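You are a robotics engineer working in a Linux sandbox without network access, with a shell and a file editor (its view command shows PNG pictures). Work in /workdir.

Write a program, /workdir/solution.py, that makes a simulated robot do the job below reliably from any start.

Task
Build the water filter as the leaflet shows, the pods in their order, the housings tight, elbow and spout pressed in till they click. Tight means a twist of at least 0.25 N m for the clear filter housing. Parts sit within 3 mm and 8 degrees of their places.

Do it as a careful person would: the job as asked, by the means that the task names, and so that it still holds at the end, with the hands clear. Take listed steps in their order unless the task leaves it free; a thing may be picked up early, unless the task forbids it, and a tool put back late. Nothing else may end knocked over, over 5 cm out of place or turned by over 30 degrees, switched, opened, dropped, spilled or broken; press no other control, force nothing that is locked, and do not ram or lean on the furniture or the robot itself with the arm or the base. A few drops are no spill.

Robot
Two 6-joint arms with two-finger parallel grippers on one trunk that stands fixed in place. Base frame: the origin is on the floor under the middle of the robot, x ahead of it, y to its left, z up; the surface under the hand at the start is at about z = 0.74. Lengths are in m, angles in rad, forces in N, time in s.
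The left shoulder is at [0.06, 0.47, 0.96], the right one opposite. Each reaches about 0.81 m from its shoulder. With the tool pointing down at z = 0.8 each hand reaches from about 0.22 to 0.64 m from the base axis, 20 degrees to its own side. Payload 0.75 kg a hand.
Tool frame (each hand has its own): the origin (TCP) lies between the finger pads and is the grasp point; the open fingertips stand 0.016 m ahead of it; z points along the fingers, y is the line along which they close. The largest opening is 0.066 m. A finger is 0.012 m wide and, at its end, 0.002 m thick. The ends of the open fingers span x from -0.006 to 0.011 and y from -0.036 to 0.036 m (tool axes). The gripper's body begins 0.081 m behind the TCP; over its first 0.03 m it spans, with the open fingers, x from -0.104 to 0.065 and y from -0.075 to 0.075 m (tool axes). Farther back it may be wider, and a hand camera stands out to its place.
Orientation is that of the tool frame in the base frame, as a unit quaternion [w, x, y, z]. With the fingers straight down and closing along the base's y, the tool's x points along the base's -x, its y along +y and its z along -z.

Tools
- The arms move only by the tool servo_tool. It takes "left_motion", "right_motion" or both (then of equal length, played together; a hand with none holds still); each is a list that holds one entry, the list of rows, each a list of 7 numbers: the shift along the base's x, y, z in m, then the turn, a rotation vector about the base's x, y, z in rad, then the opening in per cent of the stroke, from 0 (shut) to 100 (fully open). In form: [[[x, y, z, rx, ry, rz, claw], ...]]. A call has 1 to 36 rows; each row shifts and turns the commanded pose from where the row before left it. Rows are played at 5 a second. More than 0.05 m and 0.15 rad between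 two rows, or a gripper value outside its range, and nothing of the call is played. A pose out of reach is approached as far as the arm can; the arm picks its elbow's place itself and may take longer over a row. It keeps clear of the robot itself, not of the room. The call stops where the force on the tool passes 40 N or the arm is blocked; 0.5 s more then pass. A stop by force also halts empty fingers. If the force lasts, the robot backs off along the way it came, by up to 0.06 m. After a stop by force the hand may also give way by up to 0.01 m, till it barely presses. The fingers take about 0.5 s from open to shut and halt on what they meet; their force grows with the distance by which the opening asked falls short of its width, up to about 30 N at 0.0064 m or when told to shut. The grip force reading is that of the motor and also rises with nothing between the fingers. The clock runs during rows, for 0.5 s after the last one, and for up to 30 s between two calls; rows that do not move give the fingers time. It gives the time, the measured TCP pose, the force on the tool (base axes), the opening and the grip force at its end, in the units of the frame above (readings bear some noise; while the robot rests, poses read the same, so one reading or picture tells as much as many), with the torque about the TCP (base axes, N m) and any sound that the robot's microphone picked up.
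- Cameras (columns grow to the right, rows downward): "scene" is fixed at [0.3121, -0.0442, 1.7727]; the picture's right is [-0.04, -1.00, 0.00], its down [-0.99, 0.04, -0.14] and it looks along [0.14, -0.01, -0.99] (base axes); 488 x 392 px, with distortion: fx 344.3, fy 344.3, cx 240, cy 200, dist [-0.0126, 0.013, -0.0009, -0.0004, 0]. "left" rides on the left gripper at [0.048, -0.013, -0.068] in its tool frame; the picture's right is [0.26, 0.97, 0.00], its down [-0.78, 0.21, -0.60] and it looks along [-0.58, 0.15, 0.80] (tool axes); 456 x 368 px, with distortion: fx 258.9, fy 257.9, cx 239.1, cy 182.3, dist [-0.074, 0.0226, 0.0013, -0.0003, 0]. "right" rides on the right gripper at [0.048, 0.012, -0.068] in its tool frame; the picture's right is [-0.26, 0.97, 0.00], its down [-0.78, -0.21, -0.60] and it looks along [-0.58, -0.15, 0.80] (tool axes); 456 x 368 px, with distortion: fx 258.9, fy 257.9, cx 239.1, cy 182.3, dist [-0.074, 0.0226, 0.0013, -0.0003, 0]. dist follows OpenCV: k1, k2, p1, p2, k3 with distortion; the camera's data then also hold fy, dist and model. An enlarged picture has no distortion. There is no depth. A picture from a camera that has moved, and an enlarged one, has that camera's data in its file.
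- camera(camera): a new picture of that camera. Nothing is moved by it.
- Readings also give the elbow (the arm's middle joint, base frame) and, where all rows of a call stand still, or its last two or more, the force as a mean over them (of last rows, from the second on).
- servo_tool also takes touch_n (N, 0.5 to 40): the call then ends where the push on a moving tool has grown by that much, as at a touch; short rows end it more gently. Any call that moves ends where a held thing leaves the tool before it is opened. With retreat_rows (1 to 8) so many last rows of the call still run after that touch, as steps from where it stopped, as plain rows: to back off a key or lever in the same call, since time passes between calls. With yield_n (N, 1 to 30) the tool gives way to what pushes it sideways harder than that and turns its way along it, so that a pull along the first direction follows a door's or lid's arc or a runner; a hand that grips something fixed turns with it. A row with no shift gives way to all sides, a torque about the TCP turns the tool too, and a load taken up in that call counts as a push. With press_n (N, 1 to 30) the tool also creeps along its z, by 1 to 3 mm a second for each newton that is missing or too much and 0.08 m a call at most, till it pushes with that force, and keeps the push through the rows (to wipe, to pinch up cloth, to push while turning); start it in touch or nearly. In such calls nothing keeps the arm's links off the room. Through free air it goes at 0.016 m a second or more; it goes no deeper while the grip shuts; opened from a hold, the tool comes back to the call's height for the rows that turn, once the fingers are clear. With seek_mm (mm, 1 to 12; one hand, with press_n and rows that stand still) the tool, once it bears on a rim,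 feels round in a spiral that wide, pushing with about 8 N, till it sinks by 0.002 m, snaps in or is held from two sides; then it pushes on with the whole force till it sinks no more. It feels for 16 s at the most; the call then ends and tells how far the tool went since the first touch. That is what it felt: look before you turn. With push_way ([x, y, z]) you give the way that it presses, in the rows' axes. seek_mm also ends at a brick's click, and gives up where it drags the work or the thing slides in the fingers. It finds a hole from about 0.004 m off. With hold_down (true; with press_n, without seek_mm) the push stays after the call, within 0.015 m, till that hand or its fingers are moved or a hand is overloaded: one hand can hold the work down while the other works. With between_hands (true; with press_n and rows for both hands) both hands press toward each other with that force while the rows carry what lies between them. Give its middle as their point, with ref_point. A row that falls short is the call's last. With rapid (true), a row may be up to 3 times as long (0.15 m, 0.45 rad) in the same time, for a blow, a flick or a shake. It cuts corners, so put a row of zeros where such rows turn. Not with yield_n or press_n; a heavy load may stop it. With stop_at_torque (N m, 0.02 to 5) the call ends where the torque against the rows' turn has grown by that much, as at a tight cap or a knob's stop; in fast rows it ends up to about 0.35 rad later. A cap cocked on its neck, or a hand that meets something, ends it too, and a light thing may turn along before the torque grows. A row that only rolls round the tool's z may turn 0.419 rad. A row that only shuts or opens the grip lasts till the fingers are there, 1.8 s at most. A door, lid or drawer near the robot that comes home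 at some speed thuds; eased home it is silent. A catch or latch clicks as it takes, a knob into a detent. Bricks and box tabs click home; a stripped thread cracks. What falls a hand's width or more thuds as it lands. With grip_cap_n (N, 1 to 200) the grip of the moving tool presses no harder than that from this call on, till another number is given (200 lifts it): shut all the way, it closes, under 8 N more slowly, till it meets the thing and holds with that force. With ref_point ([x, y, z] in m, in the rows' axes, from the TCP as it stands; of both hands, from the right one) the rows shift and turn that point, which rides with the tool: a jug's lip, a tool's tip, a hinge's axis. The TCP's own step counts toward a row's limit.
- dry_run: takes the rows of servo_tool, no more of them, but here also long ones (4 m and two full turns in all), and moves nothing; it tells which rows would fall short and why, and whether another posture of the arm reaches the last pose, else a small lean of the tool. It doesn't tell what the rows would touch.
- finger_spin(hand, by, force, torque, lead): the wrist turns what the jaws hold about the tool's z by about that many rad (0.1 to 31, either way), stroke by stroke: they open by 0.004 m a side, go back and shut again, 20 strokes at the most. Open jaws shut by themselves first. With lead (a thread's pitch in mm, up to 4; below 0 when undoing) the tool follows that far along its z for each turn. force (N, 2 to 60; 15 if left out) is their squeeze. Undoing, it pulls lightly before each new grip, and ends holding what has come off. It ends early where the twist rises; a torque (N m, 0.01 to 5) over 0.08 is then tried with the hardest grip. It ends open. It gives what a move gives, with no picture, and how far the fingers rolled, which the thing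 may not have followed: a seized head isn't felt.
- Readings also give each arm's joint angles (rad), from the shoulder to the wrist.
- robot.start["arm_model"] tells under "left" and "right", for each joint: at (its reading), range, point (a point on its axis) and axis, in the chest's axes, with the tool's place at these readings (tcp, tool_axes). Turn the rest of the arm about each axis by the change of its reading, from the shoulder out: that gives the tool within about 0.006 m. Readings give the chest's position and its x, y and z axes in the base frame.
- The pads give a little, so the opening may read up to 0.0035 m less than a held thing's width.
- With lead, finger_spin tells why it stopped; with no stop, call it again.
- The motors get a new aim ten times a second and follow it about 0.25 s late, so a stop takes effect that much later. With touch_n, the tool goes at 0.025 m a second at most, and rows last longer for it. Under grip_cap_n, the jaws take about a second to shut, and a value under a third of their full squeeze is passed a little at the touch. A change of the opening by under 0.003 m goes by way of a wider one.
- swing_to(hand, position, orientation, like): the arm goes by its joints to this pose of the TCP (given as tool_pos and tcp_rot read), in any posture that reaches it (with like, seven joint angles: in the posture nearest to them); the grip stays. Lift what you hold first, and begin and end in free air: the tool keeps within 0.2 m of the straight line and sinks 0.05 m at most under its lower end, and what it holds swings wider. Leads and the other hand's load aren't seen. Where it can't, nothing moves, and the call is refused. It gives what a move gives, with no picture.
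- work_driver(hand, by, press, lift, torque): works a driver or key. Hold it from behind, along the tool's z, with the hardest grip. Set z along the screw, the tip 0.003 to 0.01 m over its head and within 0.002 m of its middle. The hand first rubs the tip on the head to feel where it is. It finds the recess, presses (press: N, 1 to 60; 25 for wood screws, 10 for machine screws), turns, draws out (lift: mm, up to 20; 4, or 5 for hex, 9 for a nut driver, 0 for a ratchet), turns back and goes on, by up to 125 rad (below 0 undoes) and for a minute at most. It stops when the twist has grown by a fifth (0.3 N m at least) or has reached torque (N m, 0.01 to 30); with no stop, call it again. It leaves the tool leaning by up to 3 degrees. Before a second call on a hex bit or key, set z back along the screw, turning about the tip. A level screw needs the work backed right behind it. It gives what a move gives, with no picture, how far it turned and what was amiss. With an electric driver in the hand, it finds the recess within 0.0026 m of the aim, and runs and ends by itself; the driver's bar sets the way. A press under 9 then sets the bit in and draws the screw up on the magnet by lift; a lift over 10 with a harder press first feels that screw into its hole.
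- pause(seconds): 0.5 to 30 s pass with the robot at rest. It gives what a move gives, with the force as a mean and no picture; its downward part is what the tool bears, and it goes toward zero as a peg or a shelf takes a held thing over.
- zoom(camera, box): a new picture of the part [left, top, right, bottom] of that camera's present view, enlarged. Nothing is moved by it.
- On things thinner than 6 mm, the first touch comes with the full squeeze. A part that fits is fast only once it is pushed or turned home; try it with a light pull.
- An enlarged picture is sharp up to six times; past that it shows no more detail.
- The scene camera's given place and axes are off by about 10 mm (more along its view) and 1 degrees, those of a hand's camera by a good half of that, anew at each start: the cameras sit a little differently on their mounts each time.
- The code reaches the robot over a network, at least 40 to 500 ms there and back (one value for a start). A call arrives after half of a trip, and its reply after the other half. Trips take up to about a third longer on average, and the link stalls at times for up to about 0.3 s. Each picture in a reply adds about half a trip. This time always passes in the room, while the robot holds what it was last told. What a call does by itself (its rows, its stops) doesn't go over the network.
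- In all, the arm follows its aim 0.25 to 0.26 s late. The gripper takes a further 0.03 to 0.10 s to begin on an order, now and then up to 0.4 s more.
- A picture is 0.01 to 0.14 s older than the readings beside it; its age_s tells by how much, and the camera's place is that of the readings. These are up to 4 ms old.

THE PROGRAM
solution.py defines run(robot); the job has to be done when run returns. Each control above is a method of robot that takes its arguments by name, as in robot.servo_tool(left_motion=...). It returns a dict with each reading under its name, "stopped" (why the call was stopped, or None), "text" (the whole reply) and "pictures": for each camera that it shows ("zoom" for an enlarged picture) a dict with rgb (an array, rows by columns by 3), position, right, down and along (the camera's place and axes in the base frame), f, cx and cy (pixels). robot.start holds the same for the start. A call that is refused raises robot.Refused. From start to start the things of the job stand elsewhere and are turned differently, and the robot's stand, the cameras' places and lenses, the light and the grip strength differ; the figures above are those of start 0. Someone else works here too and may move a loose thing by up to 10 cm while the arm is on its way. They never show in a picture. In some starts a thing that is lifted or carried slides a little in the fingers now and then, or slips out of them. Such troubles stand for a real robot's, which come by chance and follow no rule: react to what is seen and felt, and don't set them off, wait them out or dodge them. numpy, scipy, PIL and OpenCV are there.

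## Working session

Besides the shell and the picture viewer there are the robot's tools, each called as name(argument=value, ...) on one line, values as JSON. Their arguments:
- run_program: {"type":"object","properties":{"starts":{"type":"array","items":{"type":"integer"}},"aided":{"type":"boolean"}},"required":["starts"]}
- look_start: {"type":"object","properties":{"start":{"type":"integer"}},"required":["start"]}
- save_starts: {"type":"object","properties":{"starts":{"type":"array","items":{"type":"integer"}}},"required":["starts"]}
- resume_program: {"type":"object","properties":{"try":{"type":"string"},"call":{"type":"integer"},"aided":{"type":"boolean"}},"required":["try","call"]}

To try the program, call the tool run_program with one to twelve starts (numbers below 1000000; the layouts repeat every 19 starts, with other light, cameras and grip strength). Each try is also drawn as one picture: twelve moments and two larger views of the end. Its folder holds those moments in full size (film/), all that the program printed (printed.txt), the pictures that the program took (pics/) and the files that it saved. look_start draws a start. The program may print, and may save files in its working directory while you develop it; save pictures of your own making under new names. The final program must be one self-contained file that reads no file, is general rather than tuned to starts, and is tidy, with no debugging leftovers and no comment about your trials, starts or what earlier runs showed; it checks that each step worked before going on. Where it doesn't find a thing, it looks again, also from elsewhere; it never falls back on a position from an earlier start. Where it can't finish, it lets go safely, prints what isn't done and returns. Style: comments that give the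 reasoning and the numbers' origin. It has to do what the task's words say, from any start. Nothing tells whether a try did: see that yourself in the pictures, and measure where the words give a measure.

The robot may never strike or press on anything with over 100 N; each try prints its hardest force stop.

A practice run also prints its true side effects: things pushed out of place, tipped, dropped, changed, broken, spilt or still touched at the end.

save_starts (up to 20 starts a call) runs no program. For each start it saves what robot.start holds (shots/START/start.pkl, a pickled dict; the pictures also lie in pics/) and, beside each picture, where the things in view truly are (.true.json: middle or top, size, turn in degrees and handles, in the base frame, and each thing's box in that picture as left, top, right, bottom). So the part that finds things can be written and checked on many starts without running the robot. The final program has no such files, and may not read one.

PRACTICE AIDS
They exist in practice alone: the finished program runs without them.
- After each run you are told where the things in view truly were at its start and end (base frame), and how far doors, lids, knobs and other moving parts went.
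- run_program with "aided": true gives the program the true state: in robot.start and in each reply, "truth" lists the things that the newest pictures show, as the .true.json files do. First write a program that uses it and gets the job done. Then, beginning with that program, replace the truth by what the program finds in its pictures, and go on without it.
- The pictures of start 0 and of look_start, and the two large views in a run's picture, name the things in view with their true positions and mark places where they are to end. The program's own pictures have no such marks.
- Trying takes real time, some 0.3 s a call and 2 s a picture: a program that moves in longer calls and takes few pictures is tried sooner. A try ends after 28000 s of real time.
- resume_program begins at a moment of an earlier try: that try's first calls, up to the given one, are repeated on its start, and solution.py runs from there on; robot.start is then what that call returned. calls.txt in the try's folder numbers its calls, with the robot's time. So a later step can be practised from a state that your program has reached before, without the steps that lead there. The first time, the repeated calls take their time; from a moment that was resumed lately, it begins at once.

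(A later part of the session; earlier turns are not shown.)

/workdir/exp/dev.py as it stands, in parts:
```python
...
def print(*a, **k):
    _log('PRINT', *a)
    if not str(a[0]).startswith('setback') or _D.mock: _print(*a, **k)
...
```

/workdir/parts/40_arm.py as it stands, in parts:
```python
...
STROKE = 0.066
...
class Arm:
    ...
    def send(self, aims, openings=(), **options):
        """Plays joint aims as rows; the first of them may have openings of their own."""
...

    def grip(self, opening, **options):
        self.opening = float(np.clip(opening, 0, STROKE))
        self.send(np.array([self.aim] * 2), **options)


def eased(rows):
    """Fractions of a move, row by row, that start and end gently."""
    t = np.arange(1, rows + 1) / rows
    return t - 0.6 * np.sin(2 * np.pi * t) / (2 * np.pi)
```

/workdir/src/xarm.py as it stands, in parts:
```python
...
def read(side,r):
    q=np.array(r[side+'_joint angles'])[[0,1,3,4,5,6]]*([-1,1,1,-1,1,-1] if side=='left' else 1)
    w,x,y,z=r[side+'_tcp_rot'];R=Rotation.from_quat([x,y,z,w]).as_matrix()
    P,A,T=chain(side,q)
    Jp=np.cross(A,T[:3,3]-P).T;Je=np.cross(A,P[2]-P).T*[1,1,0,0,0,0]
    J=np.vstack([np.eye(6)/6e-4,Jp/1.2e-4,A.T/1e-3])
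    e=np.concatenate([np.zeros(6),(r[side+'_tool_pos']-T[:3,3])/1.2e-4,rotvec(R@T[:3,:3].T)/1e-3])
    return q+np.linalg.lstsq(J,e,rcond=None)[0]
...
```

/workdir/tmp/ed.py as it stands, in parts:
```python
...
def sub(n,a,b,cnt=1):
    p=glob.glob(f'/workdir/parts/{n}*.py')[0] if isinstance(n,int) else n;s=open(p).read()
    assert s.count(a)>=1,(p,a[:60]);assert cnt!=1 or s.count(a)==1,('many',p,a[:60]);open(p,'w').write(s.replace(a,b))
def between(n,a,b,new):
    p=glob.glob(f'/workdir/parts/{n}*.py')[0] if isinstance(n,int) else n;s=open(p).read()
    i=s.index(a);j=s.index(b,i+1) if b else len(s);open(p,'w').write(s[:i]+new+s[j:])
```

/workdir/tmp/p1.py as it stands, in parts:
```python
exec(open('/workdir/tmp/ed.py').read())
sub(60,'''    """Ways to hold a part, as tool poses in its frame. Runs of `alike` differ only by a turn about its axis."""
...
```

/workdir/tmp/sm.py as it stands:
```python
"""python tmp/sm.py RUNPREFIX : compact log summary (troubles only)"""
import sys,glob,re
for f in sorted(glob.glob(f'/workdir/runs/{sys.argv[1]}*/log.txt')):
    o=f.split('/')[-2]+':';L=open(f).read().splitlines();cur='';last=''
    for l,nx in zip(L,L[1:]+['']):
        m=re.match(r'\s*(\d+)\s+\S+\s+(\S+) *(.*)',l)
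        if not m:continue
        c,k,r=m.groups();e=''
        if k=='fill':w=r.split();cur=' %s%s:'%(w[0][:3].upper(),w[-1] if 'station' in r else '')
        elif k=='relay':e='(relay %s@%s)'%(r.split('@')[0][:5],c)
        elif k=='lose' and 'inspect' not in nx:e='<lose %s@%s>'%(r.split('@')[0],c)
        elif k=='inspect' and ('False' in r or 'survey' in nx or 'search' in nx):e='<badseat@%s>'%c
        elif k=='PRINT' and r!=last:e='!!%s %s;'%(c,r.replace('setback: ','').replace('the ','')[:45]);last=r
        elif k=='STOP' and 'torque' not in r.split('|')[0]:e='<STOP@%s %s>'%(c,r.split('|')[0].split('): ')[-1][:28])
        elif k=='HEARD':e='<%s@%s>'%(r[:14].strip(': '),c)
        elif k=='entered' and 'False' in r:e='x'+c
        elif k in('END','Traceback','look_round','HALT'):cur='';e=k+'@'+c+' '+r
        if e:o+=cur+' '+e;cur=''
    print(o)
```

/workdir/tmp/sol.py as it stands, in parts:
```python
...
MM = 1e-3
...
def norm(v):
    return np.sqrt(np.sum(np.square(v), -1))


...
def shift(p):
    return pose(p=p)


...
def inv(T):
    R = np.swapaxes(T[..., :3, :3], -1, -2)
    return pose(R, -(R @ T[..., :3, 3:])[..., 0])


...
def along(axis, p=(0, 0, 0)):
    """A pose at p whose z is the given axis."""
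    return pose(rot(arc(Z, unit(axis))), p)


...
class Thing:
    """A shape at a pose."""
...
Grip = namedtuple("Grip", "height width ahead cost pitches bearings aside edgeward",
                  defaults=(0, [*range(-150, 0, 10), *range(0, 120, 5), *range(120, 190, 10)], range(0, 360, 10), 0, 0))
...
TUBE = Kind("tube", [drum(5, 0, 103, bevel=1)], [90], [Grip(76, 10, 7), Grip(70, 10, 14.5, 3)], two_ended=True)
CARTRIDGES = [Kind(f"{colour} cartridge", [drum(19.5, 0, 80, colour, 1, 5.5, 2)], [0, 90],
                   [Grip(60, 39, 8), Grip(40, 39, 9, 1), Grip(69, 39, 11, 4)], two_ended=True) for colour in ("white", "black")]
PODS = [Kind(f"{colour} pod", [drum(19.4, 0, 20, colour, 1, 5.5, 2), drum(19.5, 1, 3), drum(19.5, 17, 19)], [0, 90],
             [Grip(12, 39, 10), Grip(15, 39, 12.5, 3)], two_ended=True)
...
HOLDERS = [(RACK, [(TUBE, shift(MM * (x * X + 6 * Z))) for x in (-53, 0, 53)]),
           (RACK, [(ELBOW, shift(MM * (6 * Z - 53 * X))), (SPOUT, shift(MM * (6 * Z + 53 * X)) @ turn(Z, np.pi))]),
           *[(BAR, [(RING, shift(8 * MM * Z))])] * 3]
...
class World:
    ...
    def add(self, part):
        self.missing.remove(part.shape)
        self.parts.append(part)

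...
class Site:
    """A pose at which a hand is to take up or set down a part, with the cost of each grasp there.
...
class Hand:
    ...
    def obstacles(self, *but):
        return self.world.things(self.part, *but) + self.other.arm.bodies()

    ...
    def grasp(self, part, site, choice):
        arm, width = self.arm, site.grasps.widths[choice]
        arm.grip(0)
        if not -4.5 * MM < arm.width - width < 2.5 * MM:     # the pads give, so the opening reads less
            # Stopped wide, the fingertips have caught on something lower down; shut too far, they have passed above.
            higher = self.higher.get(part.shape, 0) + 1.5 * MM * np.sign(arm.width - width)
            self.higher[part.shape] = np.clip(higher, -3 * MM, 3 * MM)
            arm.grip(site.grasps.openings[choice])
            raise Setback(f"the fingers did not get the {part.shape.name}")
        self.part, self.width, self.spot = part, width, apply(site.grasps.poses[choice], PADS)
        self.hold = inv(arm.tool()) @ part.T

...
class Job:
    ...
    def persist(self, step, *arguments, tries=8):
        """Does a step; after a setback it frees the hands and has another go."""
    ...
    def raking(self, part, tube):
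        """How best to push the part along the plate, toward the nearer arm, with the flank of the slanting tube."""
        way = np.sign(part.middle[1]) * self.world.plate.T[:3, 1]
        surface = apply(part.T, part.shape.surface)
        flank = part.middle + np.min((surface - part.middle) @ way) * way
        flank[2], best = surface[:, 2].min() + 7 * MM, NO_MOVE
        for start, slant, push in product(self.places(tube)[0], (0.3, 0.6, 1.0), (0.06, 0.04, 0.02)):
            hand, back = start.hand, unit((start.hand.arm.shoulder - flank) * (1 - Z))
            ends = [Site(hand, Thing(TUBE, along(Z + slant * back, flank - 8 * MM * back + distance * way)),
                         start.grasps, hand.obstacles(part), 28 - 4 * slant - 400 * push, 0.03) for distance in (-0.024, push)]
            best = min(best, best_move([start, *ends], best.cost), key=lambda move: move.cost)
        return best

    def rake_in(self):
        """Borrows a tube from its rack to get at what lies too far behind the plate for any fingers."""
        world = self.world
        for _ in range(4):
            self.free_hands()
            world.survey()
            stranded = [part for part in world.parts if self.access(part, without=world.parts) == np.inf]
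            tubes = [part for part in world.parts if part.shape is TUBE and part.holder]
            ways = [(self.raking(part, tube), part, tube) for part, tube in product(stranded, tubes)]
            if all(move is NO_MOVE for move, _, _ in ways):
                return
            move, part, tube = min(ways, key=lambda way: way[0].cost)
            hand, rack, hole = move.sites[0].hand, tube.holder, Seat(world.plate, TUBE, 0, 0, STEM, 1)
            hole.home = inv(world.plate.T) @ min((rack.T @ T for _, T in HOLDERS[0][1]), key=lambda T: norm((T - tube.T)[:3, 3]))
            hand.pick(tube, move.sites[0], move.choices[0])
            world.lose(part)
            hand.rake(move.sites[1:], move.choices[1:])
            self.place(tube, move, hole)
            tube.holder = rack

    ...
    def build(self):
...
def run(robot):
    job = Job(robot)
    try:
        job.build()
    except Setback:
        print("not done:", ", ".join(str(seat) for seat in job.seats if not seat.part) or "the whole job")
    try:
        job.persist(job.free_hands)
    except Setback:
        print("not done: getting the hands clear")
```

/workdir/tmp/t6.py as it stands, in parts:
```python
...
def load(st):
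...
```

```bash
cd /workdir; echo '{"keep":1,"minutes":135}' > tmp/cfg.json; python tmp/sm.py 034 | cut -c1-500; cat > tmp/rk.py <<'E'
import pickle,glob,numpy as np,collections
S=collections.defaultdict(list)
for f in sorted(glob.glob('runs/034_*/rock.pkl')):
    R=pickle.load(open(f,'rb'));prev=None;o=[]
    for tag,T,w in R:
        g=lambda n:next((np.array(t['centre'])*1e3 for t in T if n in t['name']),np.full(3,np.nan))
        ring,cap,h=g('ring'),g('cap'),g('housing')
        if prev is None:r0=ring
        lean=(h-ring)[:2]*100/60;e=(cap-ring)[:2]
        if prev is not None:S[tag].append(np.r_[e-lean-prev,lean,ring[2]-r0[2]])
        prev=e-lean
        o.append('%s%s %.1f/%.1f'%('\n  ' if 'close' in tag else '',''.join(w[0] for w in tag.split()),e[0],lean[0]))
    print(f,*o)
for k,v in S.items():print(k,len(v),np.sqrt(np.nanmean(np.array(v)**2,0)).round(2))
E
python tmp/rk.py
```

```text
034_start81: YEL3: <badseat@228> <badseat@265> x292 HOU3: (relay housi@396) <lose housing@411> <lose housing@416> END@583 8 seats; real 2012s cpu 139s
034_start83: <lose cap@67> <lose cap@125> <lose cap@175> HOU3: (relay housi@484) <lose housing@500> END@648 8 seats; real 2196s cpu 183s
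034_start85: HOU3: (relay housi@317) <lose housing@338> END@509 8 seats; real 1495s cpu 123s
034_start86: END@468 8 seats; real 1516s cpu 122s
034_start87: HOU3: (relay housi@339) <lose housing@353> END@509 8 seats; real 1718s cpu 127s
034_start89: HOU3: (relay housi@328) <lose housing@346> END@506 8 seats; real 1429s cpu 127s
runs/034_start81/rock.pkl b 1.0/0.0 
  gc 1.0/0.0 t 1.0/0.0 go 1.0/0.0 b 1.0/0.0 s 1.0/0.0 
  pc 1.0/0.0 t 1.0/0.0 po 1.0/0.0 b 1.0/0.0 
  gc 1.0/0.0 t 0.0/-1.7 go 0.0/-1.7 b 0.0/-1.7 
  pc 1.0/0.0 t 1.0/0.0 po 1.0/0.0 b 1.0/0.0 
  gc 1.0/0.0 t 0.0/-1.7 go 0.0/-1.7 b 0.0/-1.7 
  pc 0.0/0.0 t -1.0/-1.7 po -1.0/-1.7 b -1.0/-1.7 
  gc 0.0/0.0 t -1.0/-1.7 go -1.0/-1.7 b -1.0/-1.7 
  pc 1.0/0.0 t 0.0/-1.7 po 0.0/-1.7 b 0.0/-1.7 
  gc 0.0/-1.7 t 0.0/-1.7 go 0.0/-1.7 b 0.0/-1.7 
  pc 0.0/0.0 t 0.0/0.0 po 0.0/0.0 b 0.0/0.0 
  gc 0.0/0.0 ts 0.0/0.0 go 0.0/0.0 b 0.0/0.0 s 0.0/0.0 
  pc 0.0/0.0 ts 0.0/0.0 po 0.0/0.0
runs/034_start83/rock.pkl b 0.0/0.0 
  pc -1.0/0.0 t 0.0/0.0 po 0.0/0.0 b 0.0/0.0 s 0.0/0.0 
  gc 0.0/0.0 t 0.0/0.0 go 0.0/0.0 b 0.0/0.0 
  pc -1.0/0.0 t -1.0/0.0 po -1.0/0.0 b -1.0/0.0 
  gc 0.0/0.0 t 0.0/0.0 go 0.0/0.0 b 0.0/0.0 
  pc -1.0/0.0 t -1.0/0.0 po -1.0/0.0 b -1.0/0.0 
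  gc -1.0/0.0 t -1.0/0.0 go -1.0/0.0 b -1.0/0.0 
  pc -2.0/0.0 t -2.0/0.0 po -2.0/0.0 b -2.0/0.0 
  gc -2.0/0.0 ts -2.0/0.0 go -2.0/0.0 b -2.0/0.0 s -2.0/0.0 
  pc -2.0/0.0 ts -2.0/0.0 po -2.0/0.0
runs/034_start85/rock.pkl b 1.0/0.0 
  gc 1.0/0.0 t 1.0/0.0 go 1.0/0.0 b 1.0/0.0 s 1.0/0.0 
  pc 1.0/0.0 t 1.0/0.0 po 1.0/0.0 b 1.0/0.0 
  gc 1.0/0.0 t 1.0/0.0 go 1.0/0.0 b 1.0/0.0 
  pc 1.0/0.0 t 1.0/0.0 po 1.0/0.0 b 1.0/0.0 
  gc 1.0/0.0 t 1.0/0.0 go 1.0/0.0 b 1.0/0.0 
  pc 1.0/0.0 t 1.0/0.0 po 1.0/0.0 b 1.0/0.0 
  gc 1.0/0.0 t 1.0/0.0 go 1.0/0.0 b 1.0/0.0 
  pc -1.0/0.0 t 0.0/0.0 po 0.0/0.0 b 0.0/0.0 
  gc 0.0/0.0 t 0.0/0.0 go 0.0/0.0 b 0.0/0.0 s 0.0/0.0 
  pc 0.0/0.0 ts 0.0/0.0 po 0.0/0.0 b 0.0/0.0 s 0.0/0.0 
  gc 0.0/0.0 ts 0.0/0.0 go 0.0/0.0
runs/034_start86/rock.pkl b 0.0/nan 
  pc 0.0/nan t 0.0/nan po 0.0/nan b 0.0/nan 
  gc 0.0/nan t 0.0/nan go 0.0/nan b 0.0/nan 
  pc -1.0/nan t 0.0/nan po 0.0/nan b 0.0/nan 
  gc 0.0/nan t 0.0/nan go 0.0/nan b 0.0/nan s 0.0/nan 
  pc 0.0/nan t 0.0/nan po 0.0/nan b 0.0/nan 
  gc 0.0/nan t 0.0/nan go 0.0/nan b 0.0/nan 
  pc 0.0/nan t 0.0/nan po 0.0/nan b 0.0/nan 
  gc 0.0/nan t 0.0/nan go 0.0/nan b 0.0/nan 
  pc -2.0/nan t -2.0/nan po -2.0/nan b -2.0/nan 
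  gc -2.0/nan ts -2.0/nan go -2.0/nan b -2.0/nan s -2.0/nan 
  pc -2.0/nan ts -2.0/nan po -2.0/nan
runs/034_start87/rock.pkl b -1.0/-1.7 
  pc 0.0/0.0 t 0.0/0.0 po 0.0/0.0 b 0.0/0.0 
  gc 0.0/0.0 t 0.0/0.0 go 0.0/0.0 b 0.0/0.0 
  pc 0.0/0.0 t 0.0/0.0 po 0.0/0.0 b 0.0/0.0 
  gc 0.0/0.0 t 0.0/0.0 go 0.0/0.0 b 0.0/0.0 
  pc 0.0/0.0 t 0.0/0.0 po 0.0/0.0 b 0.0/0.0 
  gc 0.0/0.0 t 0.0/0.0 go 0.0/0.0 b 0.0/0.0 
  pc 0.0/0.0 t 0.0/0.0 po 0.0/0.0 b 0.0/0.0 
  gc 0.0/0.0 t 0.0/0.0 go 0.0/0.0 b 0.0/0.0 
  pc 0.0/0.0 t 0.0/0.0 po 0.0/0.0 b 0.0/0.0 
  gc 0.0/0.0 ts 0.0/0.0 go 0.0/0.0 b 0.0/0.0 s 0.0/0.0 
  pc -1.0/0.0 ts -1.0/0.0 po -1.0/0.0
runs/034_start89/rock.pkl b 0.0/0.0 
  gc 0.0/0.0 t 0.0/0.0 go 0.0/0.0 b 0.0/0.0 s 0.0/0.0 
  pc 0.0/0.0 t 0.0/0.0 po 0.0/0.0 b 0.0/0.0 
  gc 0.0/0.0 t 0.0/0.0 go 0.0/0.0 b 0.0/0.0 
  pc 0.0/0.0 t 0.0/0.0 po 0.0/0.0 b 0.0/0.0 
  gc 1.0/0.0 t 1.0/0.0 go 1.0/0.0 b 1.0/0.0 
  pc 1.0/0.0 t 1.0/0.0 po 1.0/0.0 b 1.0/0.0 
  gc 0.0/0.0 t 1.0/0.0 go 1.0/0.0 b 1.0/0.0 
  pc 1.0/1.7 t 1.0/0.0 po 1.0/0.0 b 1.0/0.0 
  gc 1.0/0.0 t 1.0/0.0 go 1.0/0.0 b 1.0/0.0 
  pc 1.0/0.0 ts 1.0/0.0 po 1.0/0.0 b 1.0/0.0 s 1.0/0.0 
  gc 1.0/0.0 ts 1.0/0.0 go 1.0/0.0
gentle close 32 [0.36 0.19 0.32 0.   0.  ]
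twist 53 [0.43 0.21 0.62 0.   0.  ]
gentle open 32 [0.   0.   0.64 0.   0.  ]
back 59 [0.   0.   0.58 0.   0.  ]
settle 12 [0. 0. 0. 0. 0.]
plain close 33 [0.82 0.27 0.32 0.   0.  ]
plain open 33 [0.   0.   0.45 0.   0.  ]
twist stop 12 [0. 0. 0. 0. 0.]
```

```bash
cd /workdir && grep -n "\.grip(" parts/*.py | cut -c1-130; cat > tmp/e.py <<'E'
exec(open('/workdir/tmp/ed.py').read())
between(40,"    def grip(self","\n\ndef eased",'''    def grip(self, opening, steps=()):
        """Moves the fingers, by way of the openings in steps."""
        self.opening = float(np.clip(opening, 0, STROKE))
        self.send(np.array([self.aim] * (len(steps) + 2)), steps)
''')
sub(70,"""        arm.grip(0)
        if not -4.5""","""        # Fingers that snap shut on something on the plate jolt it, and the pods shift. 3 mm is their least step.
        arm.grip(0, np.arange(arm.opening, width - 9 * MM, -3.4 * MM)[1:] if part.holder is self.world.plate else ())
        if not -4.5""")
E
grep -q "steps=()" parts/40_arm.py || python tmp/e.py; python build.py exp/dev.py; (sh tmp/mockall.sh 2 8 > tmp/mock.out 2>&1 &) ; sh tmp/l2.sh 034_start81 195 335 "inspect|entered|PRINT|advance" 150; python tmp/row.py 0.7 034_start81:0228 / 0265 / 0292
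```

```text
parts/70_hand.py:166:        arm.grip(0)
parts/70_hand.py:171:            arm.grip(site.grasps.openings[choice])
parts/70_hand.py:196:        arm.grip(grasps.openings[0])
parts/70_hand.py:203:            arm.grip(max(arm.opening, arm.width + 0.018))
199 inspect True [0.7] | tube d[0.4 0.8 0.1] r0.9 tilt 0.4  foot [0.1 0. -53.9] TRUE err [0.1 -0.7 -0.7] tilt 1
206 advance off [-0.1 -0.1 0.4] 0.3deg F [-1. 0.9 1.9] 
217 advance off [-2. 2.2 -0.6] 0.5deg F [2.6 1.4 1.7] 
219 entered True 
222 advance off [-0.1 1.4 0.1] 0.2deg F [1.2 0.4 2.7] 
228 inspect True [0.71] | yellow pod d[-1.1 1.1 -0.9] r0.8 tilt 0.5  foot [-1.1 2.4 -0.3] TRUE err [-0.1 -0.6 -0.6] tilt 0
235 inspect True [0.71] | tube d[-0.5 2. 0.1] r2.1 tilt 1.8  foot [0. 0.2 -53.9] TRUE err [0.3 -0.5 -0.7] tilt 2
241 advance off [-0.6 0.4 -0.5] 0.2deg F [-8.8 -3.9 1.7] 
253 advance off [-1.3 2.3 -1.5] 0.6deg F [-2.5 -1.3 1.4] 
255 entered True 
258 advance off [-0.3 1.6 -1.] 0.4deg F [0. 0.7 1.6] 
265 inspect True [0.72] | yellow pod d[-0.8 2. -3.2] r0.7 tilt 0.5  foot [0.1 2.7 -0.4] TRUE err [0.1 -0.4 -0.7] tilt 0
272 inspect True [0.7] | tube d[-0.2 3.1 0.1] r3.2 tilt 2.9  foot [-0. 0.2 -53.8] TRUE err [0.5 -0.4 -0.7] tilt 4
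277 advance off [-0.4 -1.2 0.2] 0.2deg F [-7.8 -4.9 0.9] 
289 advance off [3. 2.9 8.9] 1.4deg F [0.5 0.5 6.5] 
292 entered False 
297 inspect True [0.65] | tube d[1.6 1. 0.1] r2.1 tilt 1.8  foot [-0.2 -0. -53.9] TRUE err [0.4 -0.5 -0.7] tilt 2
306 advance off [0.1 1.1 -3.5] 0.4deg F [2.8 2.4 2.1] 
308 entered True 
311 advance off [1.8 -0.2 -0.3] 0.2deg F [1.3 0.9 2.2] 
319 inspect True [0.71] | yellow pod d[0.9 0.7 -2.9] r1.0 tilt 0.7  foot [1.2 1.1 -0.1] TRUE err [0.1 -0. -0.4] tilt 0
327 inspect True [0.71] | tube d[0.3 -0.6 0.1] r0.6 tilt 1.2  foot [0. -0.1 -73.9] TRUE err [0.1 0.1 -0.7] tilt 1
334 advance off [0.7 0.9 0.3] 0.3deg F [0.1 0.7 2.] 
```

View /workdir/tmp/a.png

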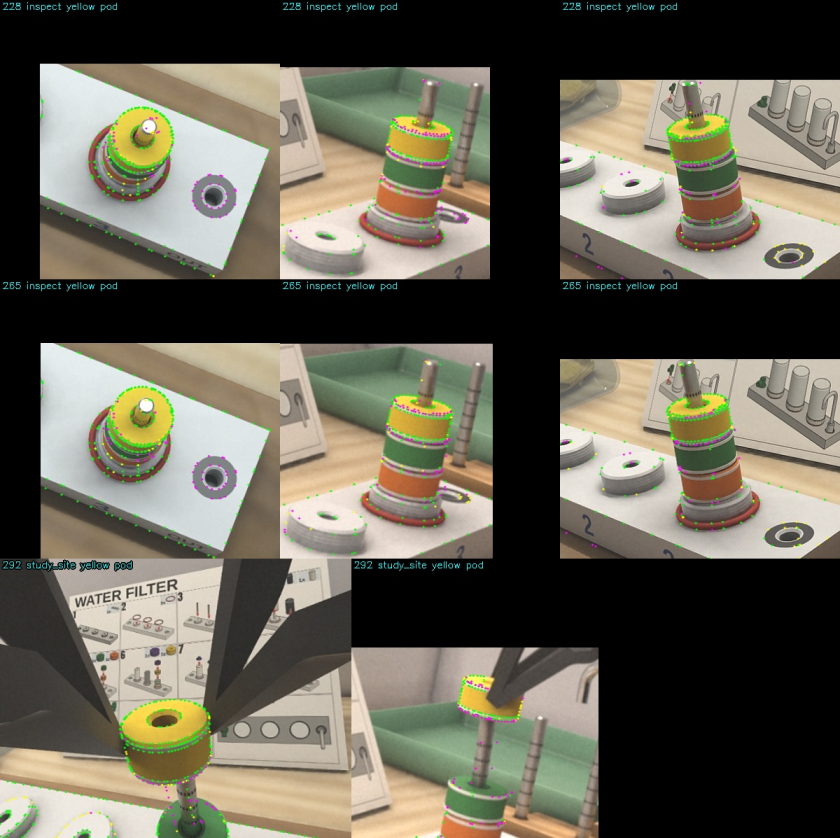

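```bash
cd /workdir && cat parts/10_maths.py | head -60; sed -n '1,58p' parts/40_arm.py; cat parts/45_cameras.py; awk 'length>125{print FILENAME":"FNR": "length}' parts/*.py; grep -n -i -E "trial|start [0-9]|earlier run|debug|TODO|practice|open\(|pickle|print\(" tmp/sol.py; python - <<'E'
import ast,re,collections
s=open('/workdir/tmp/sol.py').read();t=ast.parse(s);c=collections.Counter(re.findall(r'\w+',s))
names=set()
for n in ast.walk(t):
    if isinstance(n,(ast.FunctionDef,ast.ClassDef)):names.add(n.name)
    elif isinstance(n,ast.Name) and isinstance(n.ctx,ast.Store):names.add(n.id)
    elif isinstance(n,ast.Attribute) and isinstance(n.ctx,ast.Store):names.add(n.attr)
    elif isinstance(n,ast.alias):names.add(n.asname or n.name)
    elif isinstance(n,ast.arg):names.add(n.arg)
print('unused',[n for n in names if c[n]==1])
for f in ast.walk(t):
    if isinstance(f,ast.FunctionDef):
        st={n.id for n in ast.walk(f) if isinstance(n,ast.Name) and isinstance(n.ctx,ast.Store)}|{a.arg for a in f.args.args}
        ld={n.id for n in ast.walk(f) if isinstance(n,ast.Name) and isinstance(n.ctx,ast.Load)}
        if st-ld-{'_','self'}:print(f.name,st-ld-{'_','self'})
E
cat tmp/mock.out | cut -c1-300
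```

```text
"""Builds the three-stage water filter with two arms."""
import re
from collections import namedtuple
from copy import copy
from functools import cache
from itertools import combinations, product

import cv2
import numpy as np
from scipy.optimize import least_squares
from scipy.spatial import ConvexHull, cKDTree
from scipy.spatial.transform import Rotation

X, Y, Z = np.eye(3)
MM = 1e-3
DEG = np.pi / 180


class Setback(Exception):
    """A step went wrong; the caller looks again and has another go."""


# ---------------------------------------------------------------- poses
# A pose is a 4x4 matrix. All helpers also take stacks of their arguments.

def norm(v):
    return np.sqrt(np.sum(np.square(v), -1))


def unit(v):
    v = np.asarray(v, float)
    return v / (norm(v)[..., None] + 1e-12)


def wrap(angle):
    return (angle + np.pi) % (2 * np.pi) - np.pi


def rot(vector):
    vector = np.asarray(vector, float)
    return Rotation.from_rotvec(vector.reshape(-1, 3)).as_matrix().reshape(vector.shape + (3,))


def rotvec(R):
    return Rotation.from_matrix(R[..., :3, :3]).as_rotvec()


def pose(R=np.eye(3), p=(0, 0, 0)):
    T = np.zeros(np.broadcast_shapes(np.shape(R)[:-2], np.shape(p)[:-1]) + (4, 4))
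    T[..., :3, :3], T[..., :3, 3], T[..., 3, 3] = R, p, 1
    return T


def shift(p):
    return pose(p=p)


def turn(axis, angle):
    return pose(rot(np.multiply.outer(angle, axis)))

# ---------------------------------------------------------------- arms
# Link lengths and joint ranges are those of robot.start["arm_model"], cut down to elbow up
# and wrist bent down; the shoulder sags a little past its range. The joints turn about
# z, y, y, z, y, z, and with all at zero the arm points straight up.
UPPER_ARM = np.array([0.05955, 0.0, 0.3])
FOREARM, HAND = 0.3, 0.1998
JOINT_LOW = np.array([-3.054, -1.815, 0.3, -3.054, 0.07, -3.054])
JOINT_HIGH = np.array([3.054, 1.24, 3.106, 3.054, 2.199, 3.054])
# How far a joint trails its command because of friction, and how far the shoulder
# and the elbow droop per metre of overhang (rad; command minus reading in free air).
FRICTION = np.array([4, 14, 9, 3, 3, 4]) * 1e-3
DROOP = np.array([0, 36, 22, 0, 0, 0]) * 1e-3
STIFFNESS = np.array([100, 210, 300, 78, 80, 40])    # N m for each radian that a joint is kept from its aim
STROKE = 0.066
LINK = Shape("link", [drum(40, -30, 320)], 0.04)


class Stopped(Setback):
    """The robot ended a move early."""


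class Arm:
    """One arm: its geometry, the errors of its readings, and moves that allow for friction.

    Joint vectors are always in terms of the readings; poses are true ones.
    """

    def __init__(self, robot, side, sounds):
        self.robot, self.side, self.sounds = robot, side, sounds
        self.sign = 1 if side == "left" else -1
        self.palm = PALMS[side == "right"]
        self.shoulder = np.array([0.06, 0.47 * self.sign, 0.96])
        self.mirror = np.array([-1, 1, 1, -1, 1, -1]) if side == "left" else np.ones(6)
        self.base_error, self.joint_error = np.zeros(3), np.zeros(6)
        self.take_readings(robot.start)
        self.aim = self.q.copy()      # what the motors were last told
        self.goal = self.q.copy()     # where that was meant to bring the joints
        self.drag = np.zeros(6)       # the way each joint last moved, -1 to 1
        self.trim = np.zeros(6)       # learnt remainder between aim and goal
        self.opening = STROKE
        self.adrift = True            # rows are relative, so after a stop the aim is known only roughly

    def take_readings(self, reply):
        def get(name):
            return np.array(reply[f"{self.side}_{name}"], float)
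        # Angles come rounded to 1 mrad, the tool's place to 0.1 mm: merge the two.
        q = np.delete(get("joint angles"), 2) * self.mirror
        told = pose(Rotation.from_quat(np.roll(get("tcp_rot"), -1)).as_matrix(), get("tool_pos"))
        weight = np.repeat([5.0, 0.6], 3)
        J = self.jacobian(q) * weight[:, None]
        miss = step_between(self.links(q)[2], told) * weight
        self.q = q + np.linalg.solve(J.T @ J + np.eye(6), J.T @ miss)
        self.width, self.reply = float(get("grip_width")), reply
        self.sounds += re.findall("snap|click|pop", "".join(re.findall("heard:.*", reply.get("text", ""))))

    def links(self, q):
        """Elbow, wrist and tool pose of a faultless arm."""
        q = np.moveaxis(np.asarray(q, float), -1, 0)
# ---------------------------------------------------------------- cameras

class Camera:
    """The scene camera, or with an arm the one on its gripper."""

    def __init__(self, robot, name, arm=None):
        self.robot, self.name, self.arm = robot, name, arm
        self.whole = robot.start["pictures"][name]
        self.white = whitest([self.whole])
        self.mount = inv(arm.links(arm.q)[2]) @ told_pose(self.whole) if arm else told_pose(self.whole)

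    def pose(self):
        return self.arm.tool() @ self.mount if self.arm else self.mount

    def snap(self):
        return self.robot.camera(camera=self.name)["pictures"][self.name]

    def enlarge(self, points, tiles=1):
        """Enlarged pictures, tiles by tiles of them, that together show the points."""
        whole, p = self.whole, apply(inv(self.pose()), points)
        pixels = whole["f"] * p[:, :2] / np.maximum(p[:, 2:], 0.01) + [whole["cx"], whole["cy"]]
        frame = np.array(np.shape(whole["rgb"])[1::-1])
        low = np.clip(pixels.min(0), 0, frame * 5 / 6)      # past six times there is no more detail
        high = np.clip(pixels.max(0), low + frame / 6, frame)
        size = (high - low + 6 * (tiles - 1)) / tiles
        corners = low + (size - 6) * grid(range(tiles), range(tiles))
        return [self.robot.zoom(camera=self.name, box=[int(v) for v in (*corner, *(corner + size))])["pictures"]["zoom"]
                for corner in corners]

    def calibrate(self, shots, landmarks, others):
        """Finds the errors of the arm's readings from pictures of known things.

        shots holds (joint readings, picture, what blocked the view). The errors are a
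        shift of the arm's base, an offset of each joint and the camera's seat on the gripper.
        """
        arm, told = self.arm, self.mount
        self.white = whitest([picture for _, picture, _ in shots])
        views = [View([picture], arm.tool(q) @ told, self.white, blockers) for q, picture, blockers in shots]
        readings = np.array([q for q, _, _ in shots])
        likely = np.array([15, 15, 20, 25, 6, 6, 40, 40, 40, 5, 5, 5, 7, 7, 7]) * 1e-3

        def poses(errors):
            arm.base_error, arm.joint_error, seat = np.split(errors * likely, [3, 9])
            self.mount = told @ nudged(np.eye(4), seat)
            return arm.tool(readings) @ self.mount

        def misfit(errors):
            return np.r_[errors, (weights @ step_between(seen, poses(errors))[..., None]).ravel()]
        errors = np.zeros(15)
        for shifts, turns in ((0.01, 0.045), (0.003, 0.01), (0.002, 0.005)):
            freedoms, weights = [], []
            for view, T in zip(views, poses(errors)):
                view.T = T
                freedoms.append(Freedom(view, shifts, turns))
                if turns > 0.005:
                    fit(freedoms[-1:], landmarks, [view], others)
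            if turns <= 0.005:
                fit(freedoms + [flat(thing, 2 * MM, 0.005) for thing in landmarks[1:]], landmarks, views, others, roam=False)
            for freedom in freedoms:
                # Play in the joints leaves about 0.5 mm and 1.5 mrad that no offset explains.
                doubt = np.linalg.inv(freedom.knowledge) * np.outer(freedom.spread, freedom.spread)
                weights.append(np.linalg.inv(np.linalg.cholesky(doubt + np.diag(np.repeat([0.5e-3, 1.5e-3], 3) ** 2))))
            seen, weights = np.array([view.T for view in views]), np.array(weights)
            solution = least_squares(misfit, errors, loss="soft_l1", f_scale=2)
            errors = solution.x
        return np.median(np.abs(solution.fun[15:]))
parts/25_kit.py:58: 128
parts/80_job.py:228: 127
parts/80_job.py:245: 129
608:    def roam(self, outlines, trials=900):
623:            tried = best[np.arange(trials) % len(best)] + width * dice.normal(size=(trials, 6)) * (self.spread > 0)
1919:                print(f"setback: {setback}")
2251:        print("not done:", ", ".join(str(seat) for seat in job.seats if not seat.part) or "the whole job")
2255:        print("not done: getting the hands clear")
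unused ['__str__']
[8]   File "tmp/sol.py", line 1615, in reach_for
[8]     self.advance(shift((self.higher.get(part.shape, 0) - 3 * MM * (bite < 5 * MM)) * Z) @ at)
[8]                         ^^^^^^^^^^^
[8] AttributeError: 'Hand' object has no attribute 'higher'
[2]   File "tmp/sol.py", line 1615, in reach_for
[2]     self.advance(shift((self.higher.get(part.shape, 0) - 3 * MM * (bite < 5 * MM)) * Z) @ at)
[2]                         ^^^^^^^^^^^
[2] AttributeError: 'Hand' object has no attribute 'higher'
```

```bash
cd /workdir && cat > tmp/e.py <<'E'
exec(open('/workdir/tmp/ed.py').read())
sub(10,'"""Builds the three-stage water filter with two arms."""','''"""Builds the three-stage water filter with two arms.

Things are found by fitting the edges of their shapes to the pictures. The arms' readings are off by
millimetres and degrees, so each arm is first calibrated against the base plate, and a held part is
measured against its seat before it is lowered. After each part the hands stand back and the cameras
check the seat; what has slipped, fallen or been moved is searched for and taken up again.
"""''')
sub(30,"trials","samples",0)
sub(25,'''                   [Grip(60, 39, 8), Grip(40, 39, 9, 1), Grip(69, 39, 11, 4)], two_ended=True) for colour in ("white", "black")]''','''                   [Grip(60, 39, 8), Grip(40, 39, 9, 1), Grip(69, 39, 11, 4)], two_ended=True)
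              for colour in ("white", "black")]''')
sub(80,'''            ends = [Site(hand, Thing(TUBE, along(Z + slant * back, flank - 8 * MM * back + distance * way)),
                         start.grasps, hand.obstacles(part), 28 - 4 * slant - 400 * push, 0.03) for distance in (-0.024, push)]''','''            ends = [Site(hand, Thing(TUBE, along(Z + slant * back, flank - 8 * MM * back + distance * way)),
                         start.grasps, hand.obstacles(part), 28 - 4 * slant - 400 * push, 0.03)
                    for distance in (-0.024, push)]''')
sub(80,'''            hole.home = inv(world.plate.T) @ min((rack.T @ T for _, T in HOLDERS[0][1]), key=lambda T: norm((T - tube.T)[:3, 3]))''','''            holes = [rack.T @ T for _, T in HOLDERS[0][1]]
            hole.home = inv(world.plate.T) @ min(holes, key=lambda T: norm((T - tube.T)[:3, 3]))''')
sub(80,'''        job.build()
    except Setback:''','''        job.build()
    except (Setback, robot.Refused):''')
sub(80,'''        job.persist(job.free_hands)
    except Setback:''','''        job.persist(job.free_hands)
    except (Setback, robot.Refused):''')
E
grep -q "samples=900" parts/30_vision.py || python tmp/e.py; grep -q "Hand.higher" tmp/dl.py || echo "Hand.higher={}" >> tmp/dl.py; python build.py; cat tmp/mockall.sh; grep -n "exec" tmp/mock.py | head -3; timeout 280 sh tmp/mockall.sh 2 8 | cut -c1-300
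```

```text
cd /workdir; for s in ${@:-0 1 2 3 4 5 6 7 8 9 10 11 12 13 14 15 16 17 18}; do [ -f tmp/mock/ck$s.pkl ] && echo $s; done | xargs -P2 -I{} sh -c 'python tmp/mock.py tmp/mock/ck{}.pkl {} 2>&1 | cut -c1-110 | uniq | tail -4 | sed "s/^/[{}] /"'
4:exec(compile(open('tmp/sol.py').read(),'tmp/sol.py','exec'));exec(compile(open('exp/dev.py').read(),'exp/dev.py','exec'))
[2]   File "tmp/sol.py", line 1622, in reach_for
[2]     self.advance(shift((self.higher.get(part.shape, 0) - 3 * MM * (bite < 5 * MM)) * Z) @ at)
[2]                         ^^^^^^^^^^^
[2] AttributeError: 'Hand' object has no attribute 'higher'
[8]   File "tmp/sol.py", line 1622, in reach_for
[8]     self.advance(shift((self.higher.get(part.shape, 0) - 3 * MM * (bite < 5 * MM)) * Z) @ at)
[8]                         ^^^^^^^^^^^
[8] AttributeError: 'Hand' object has no attribute 'higher'
```

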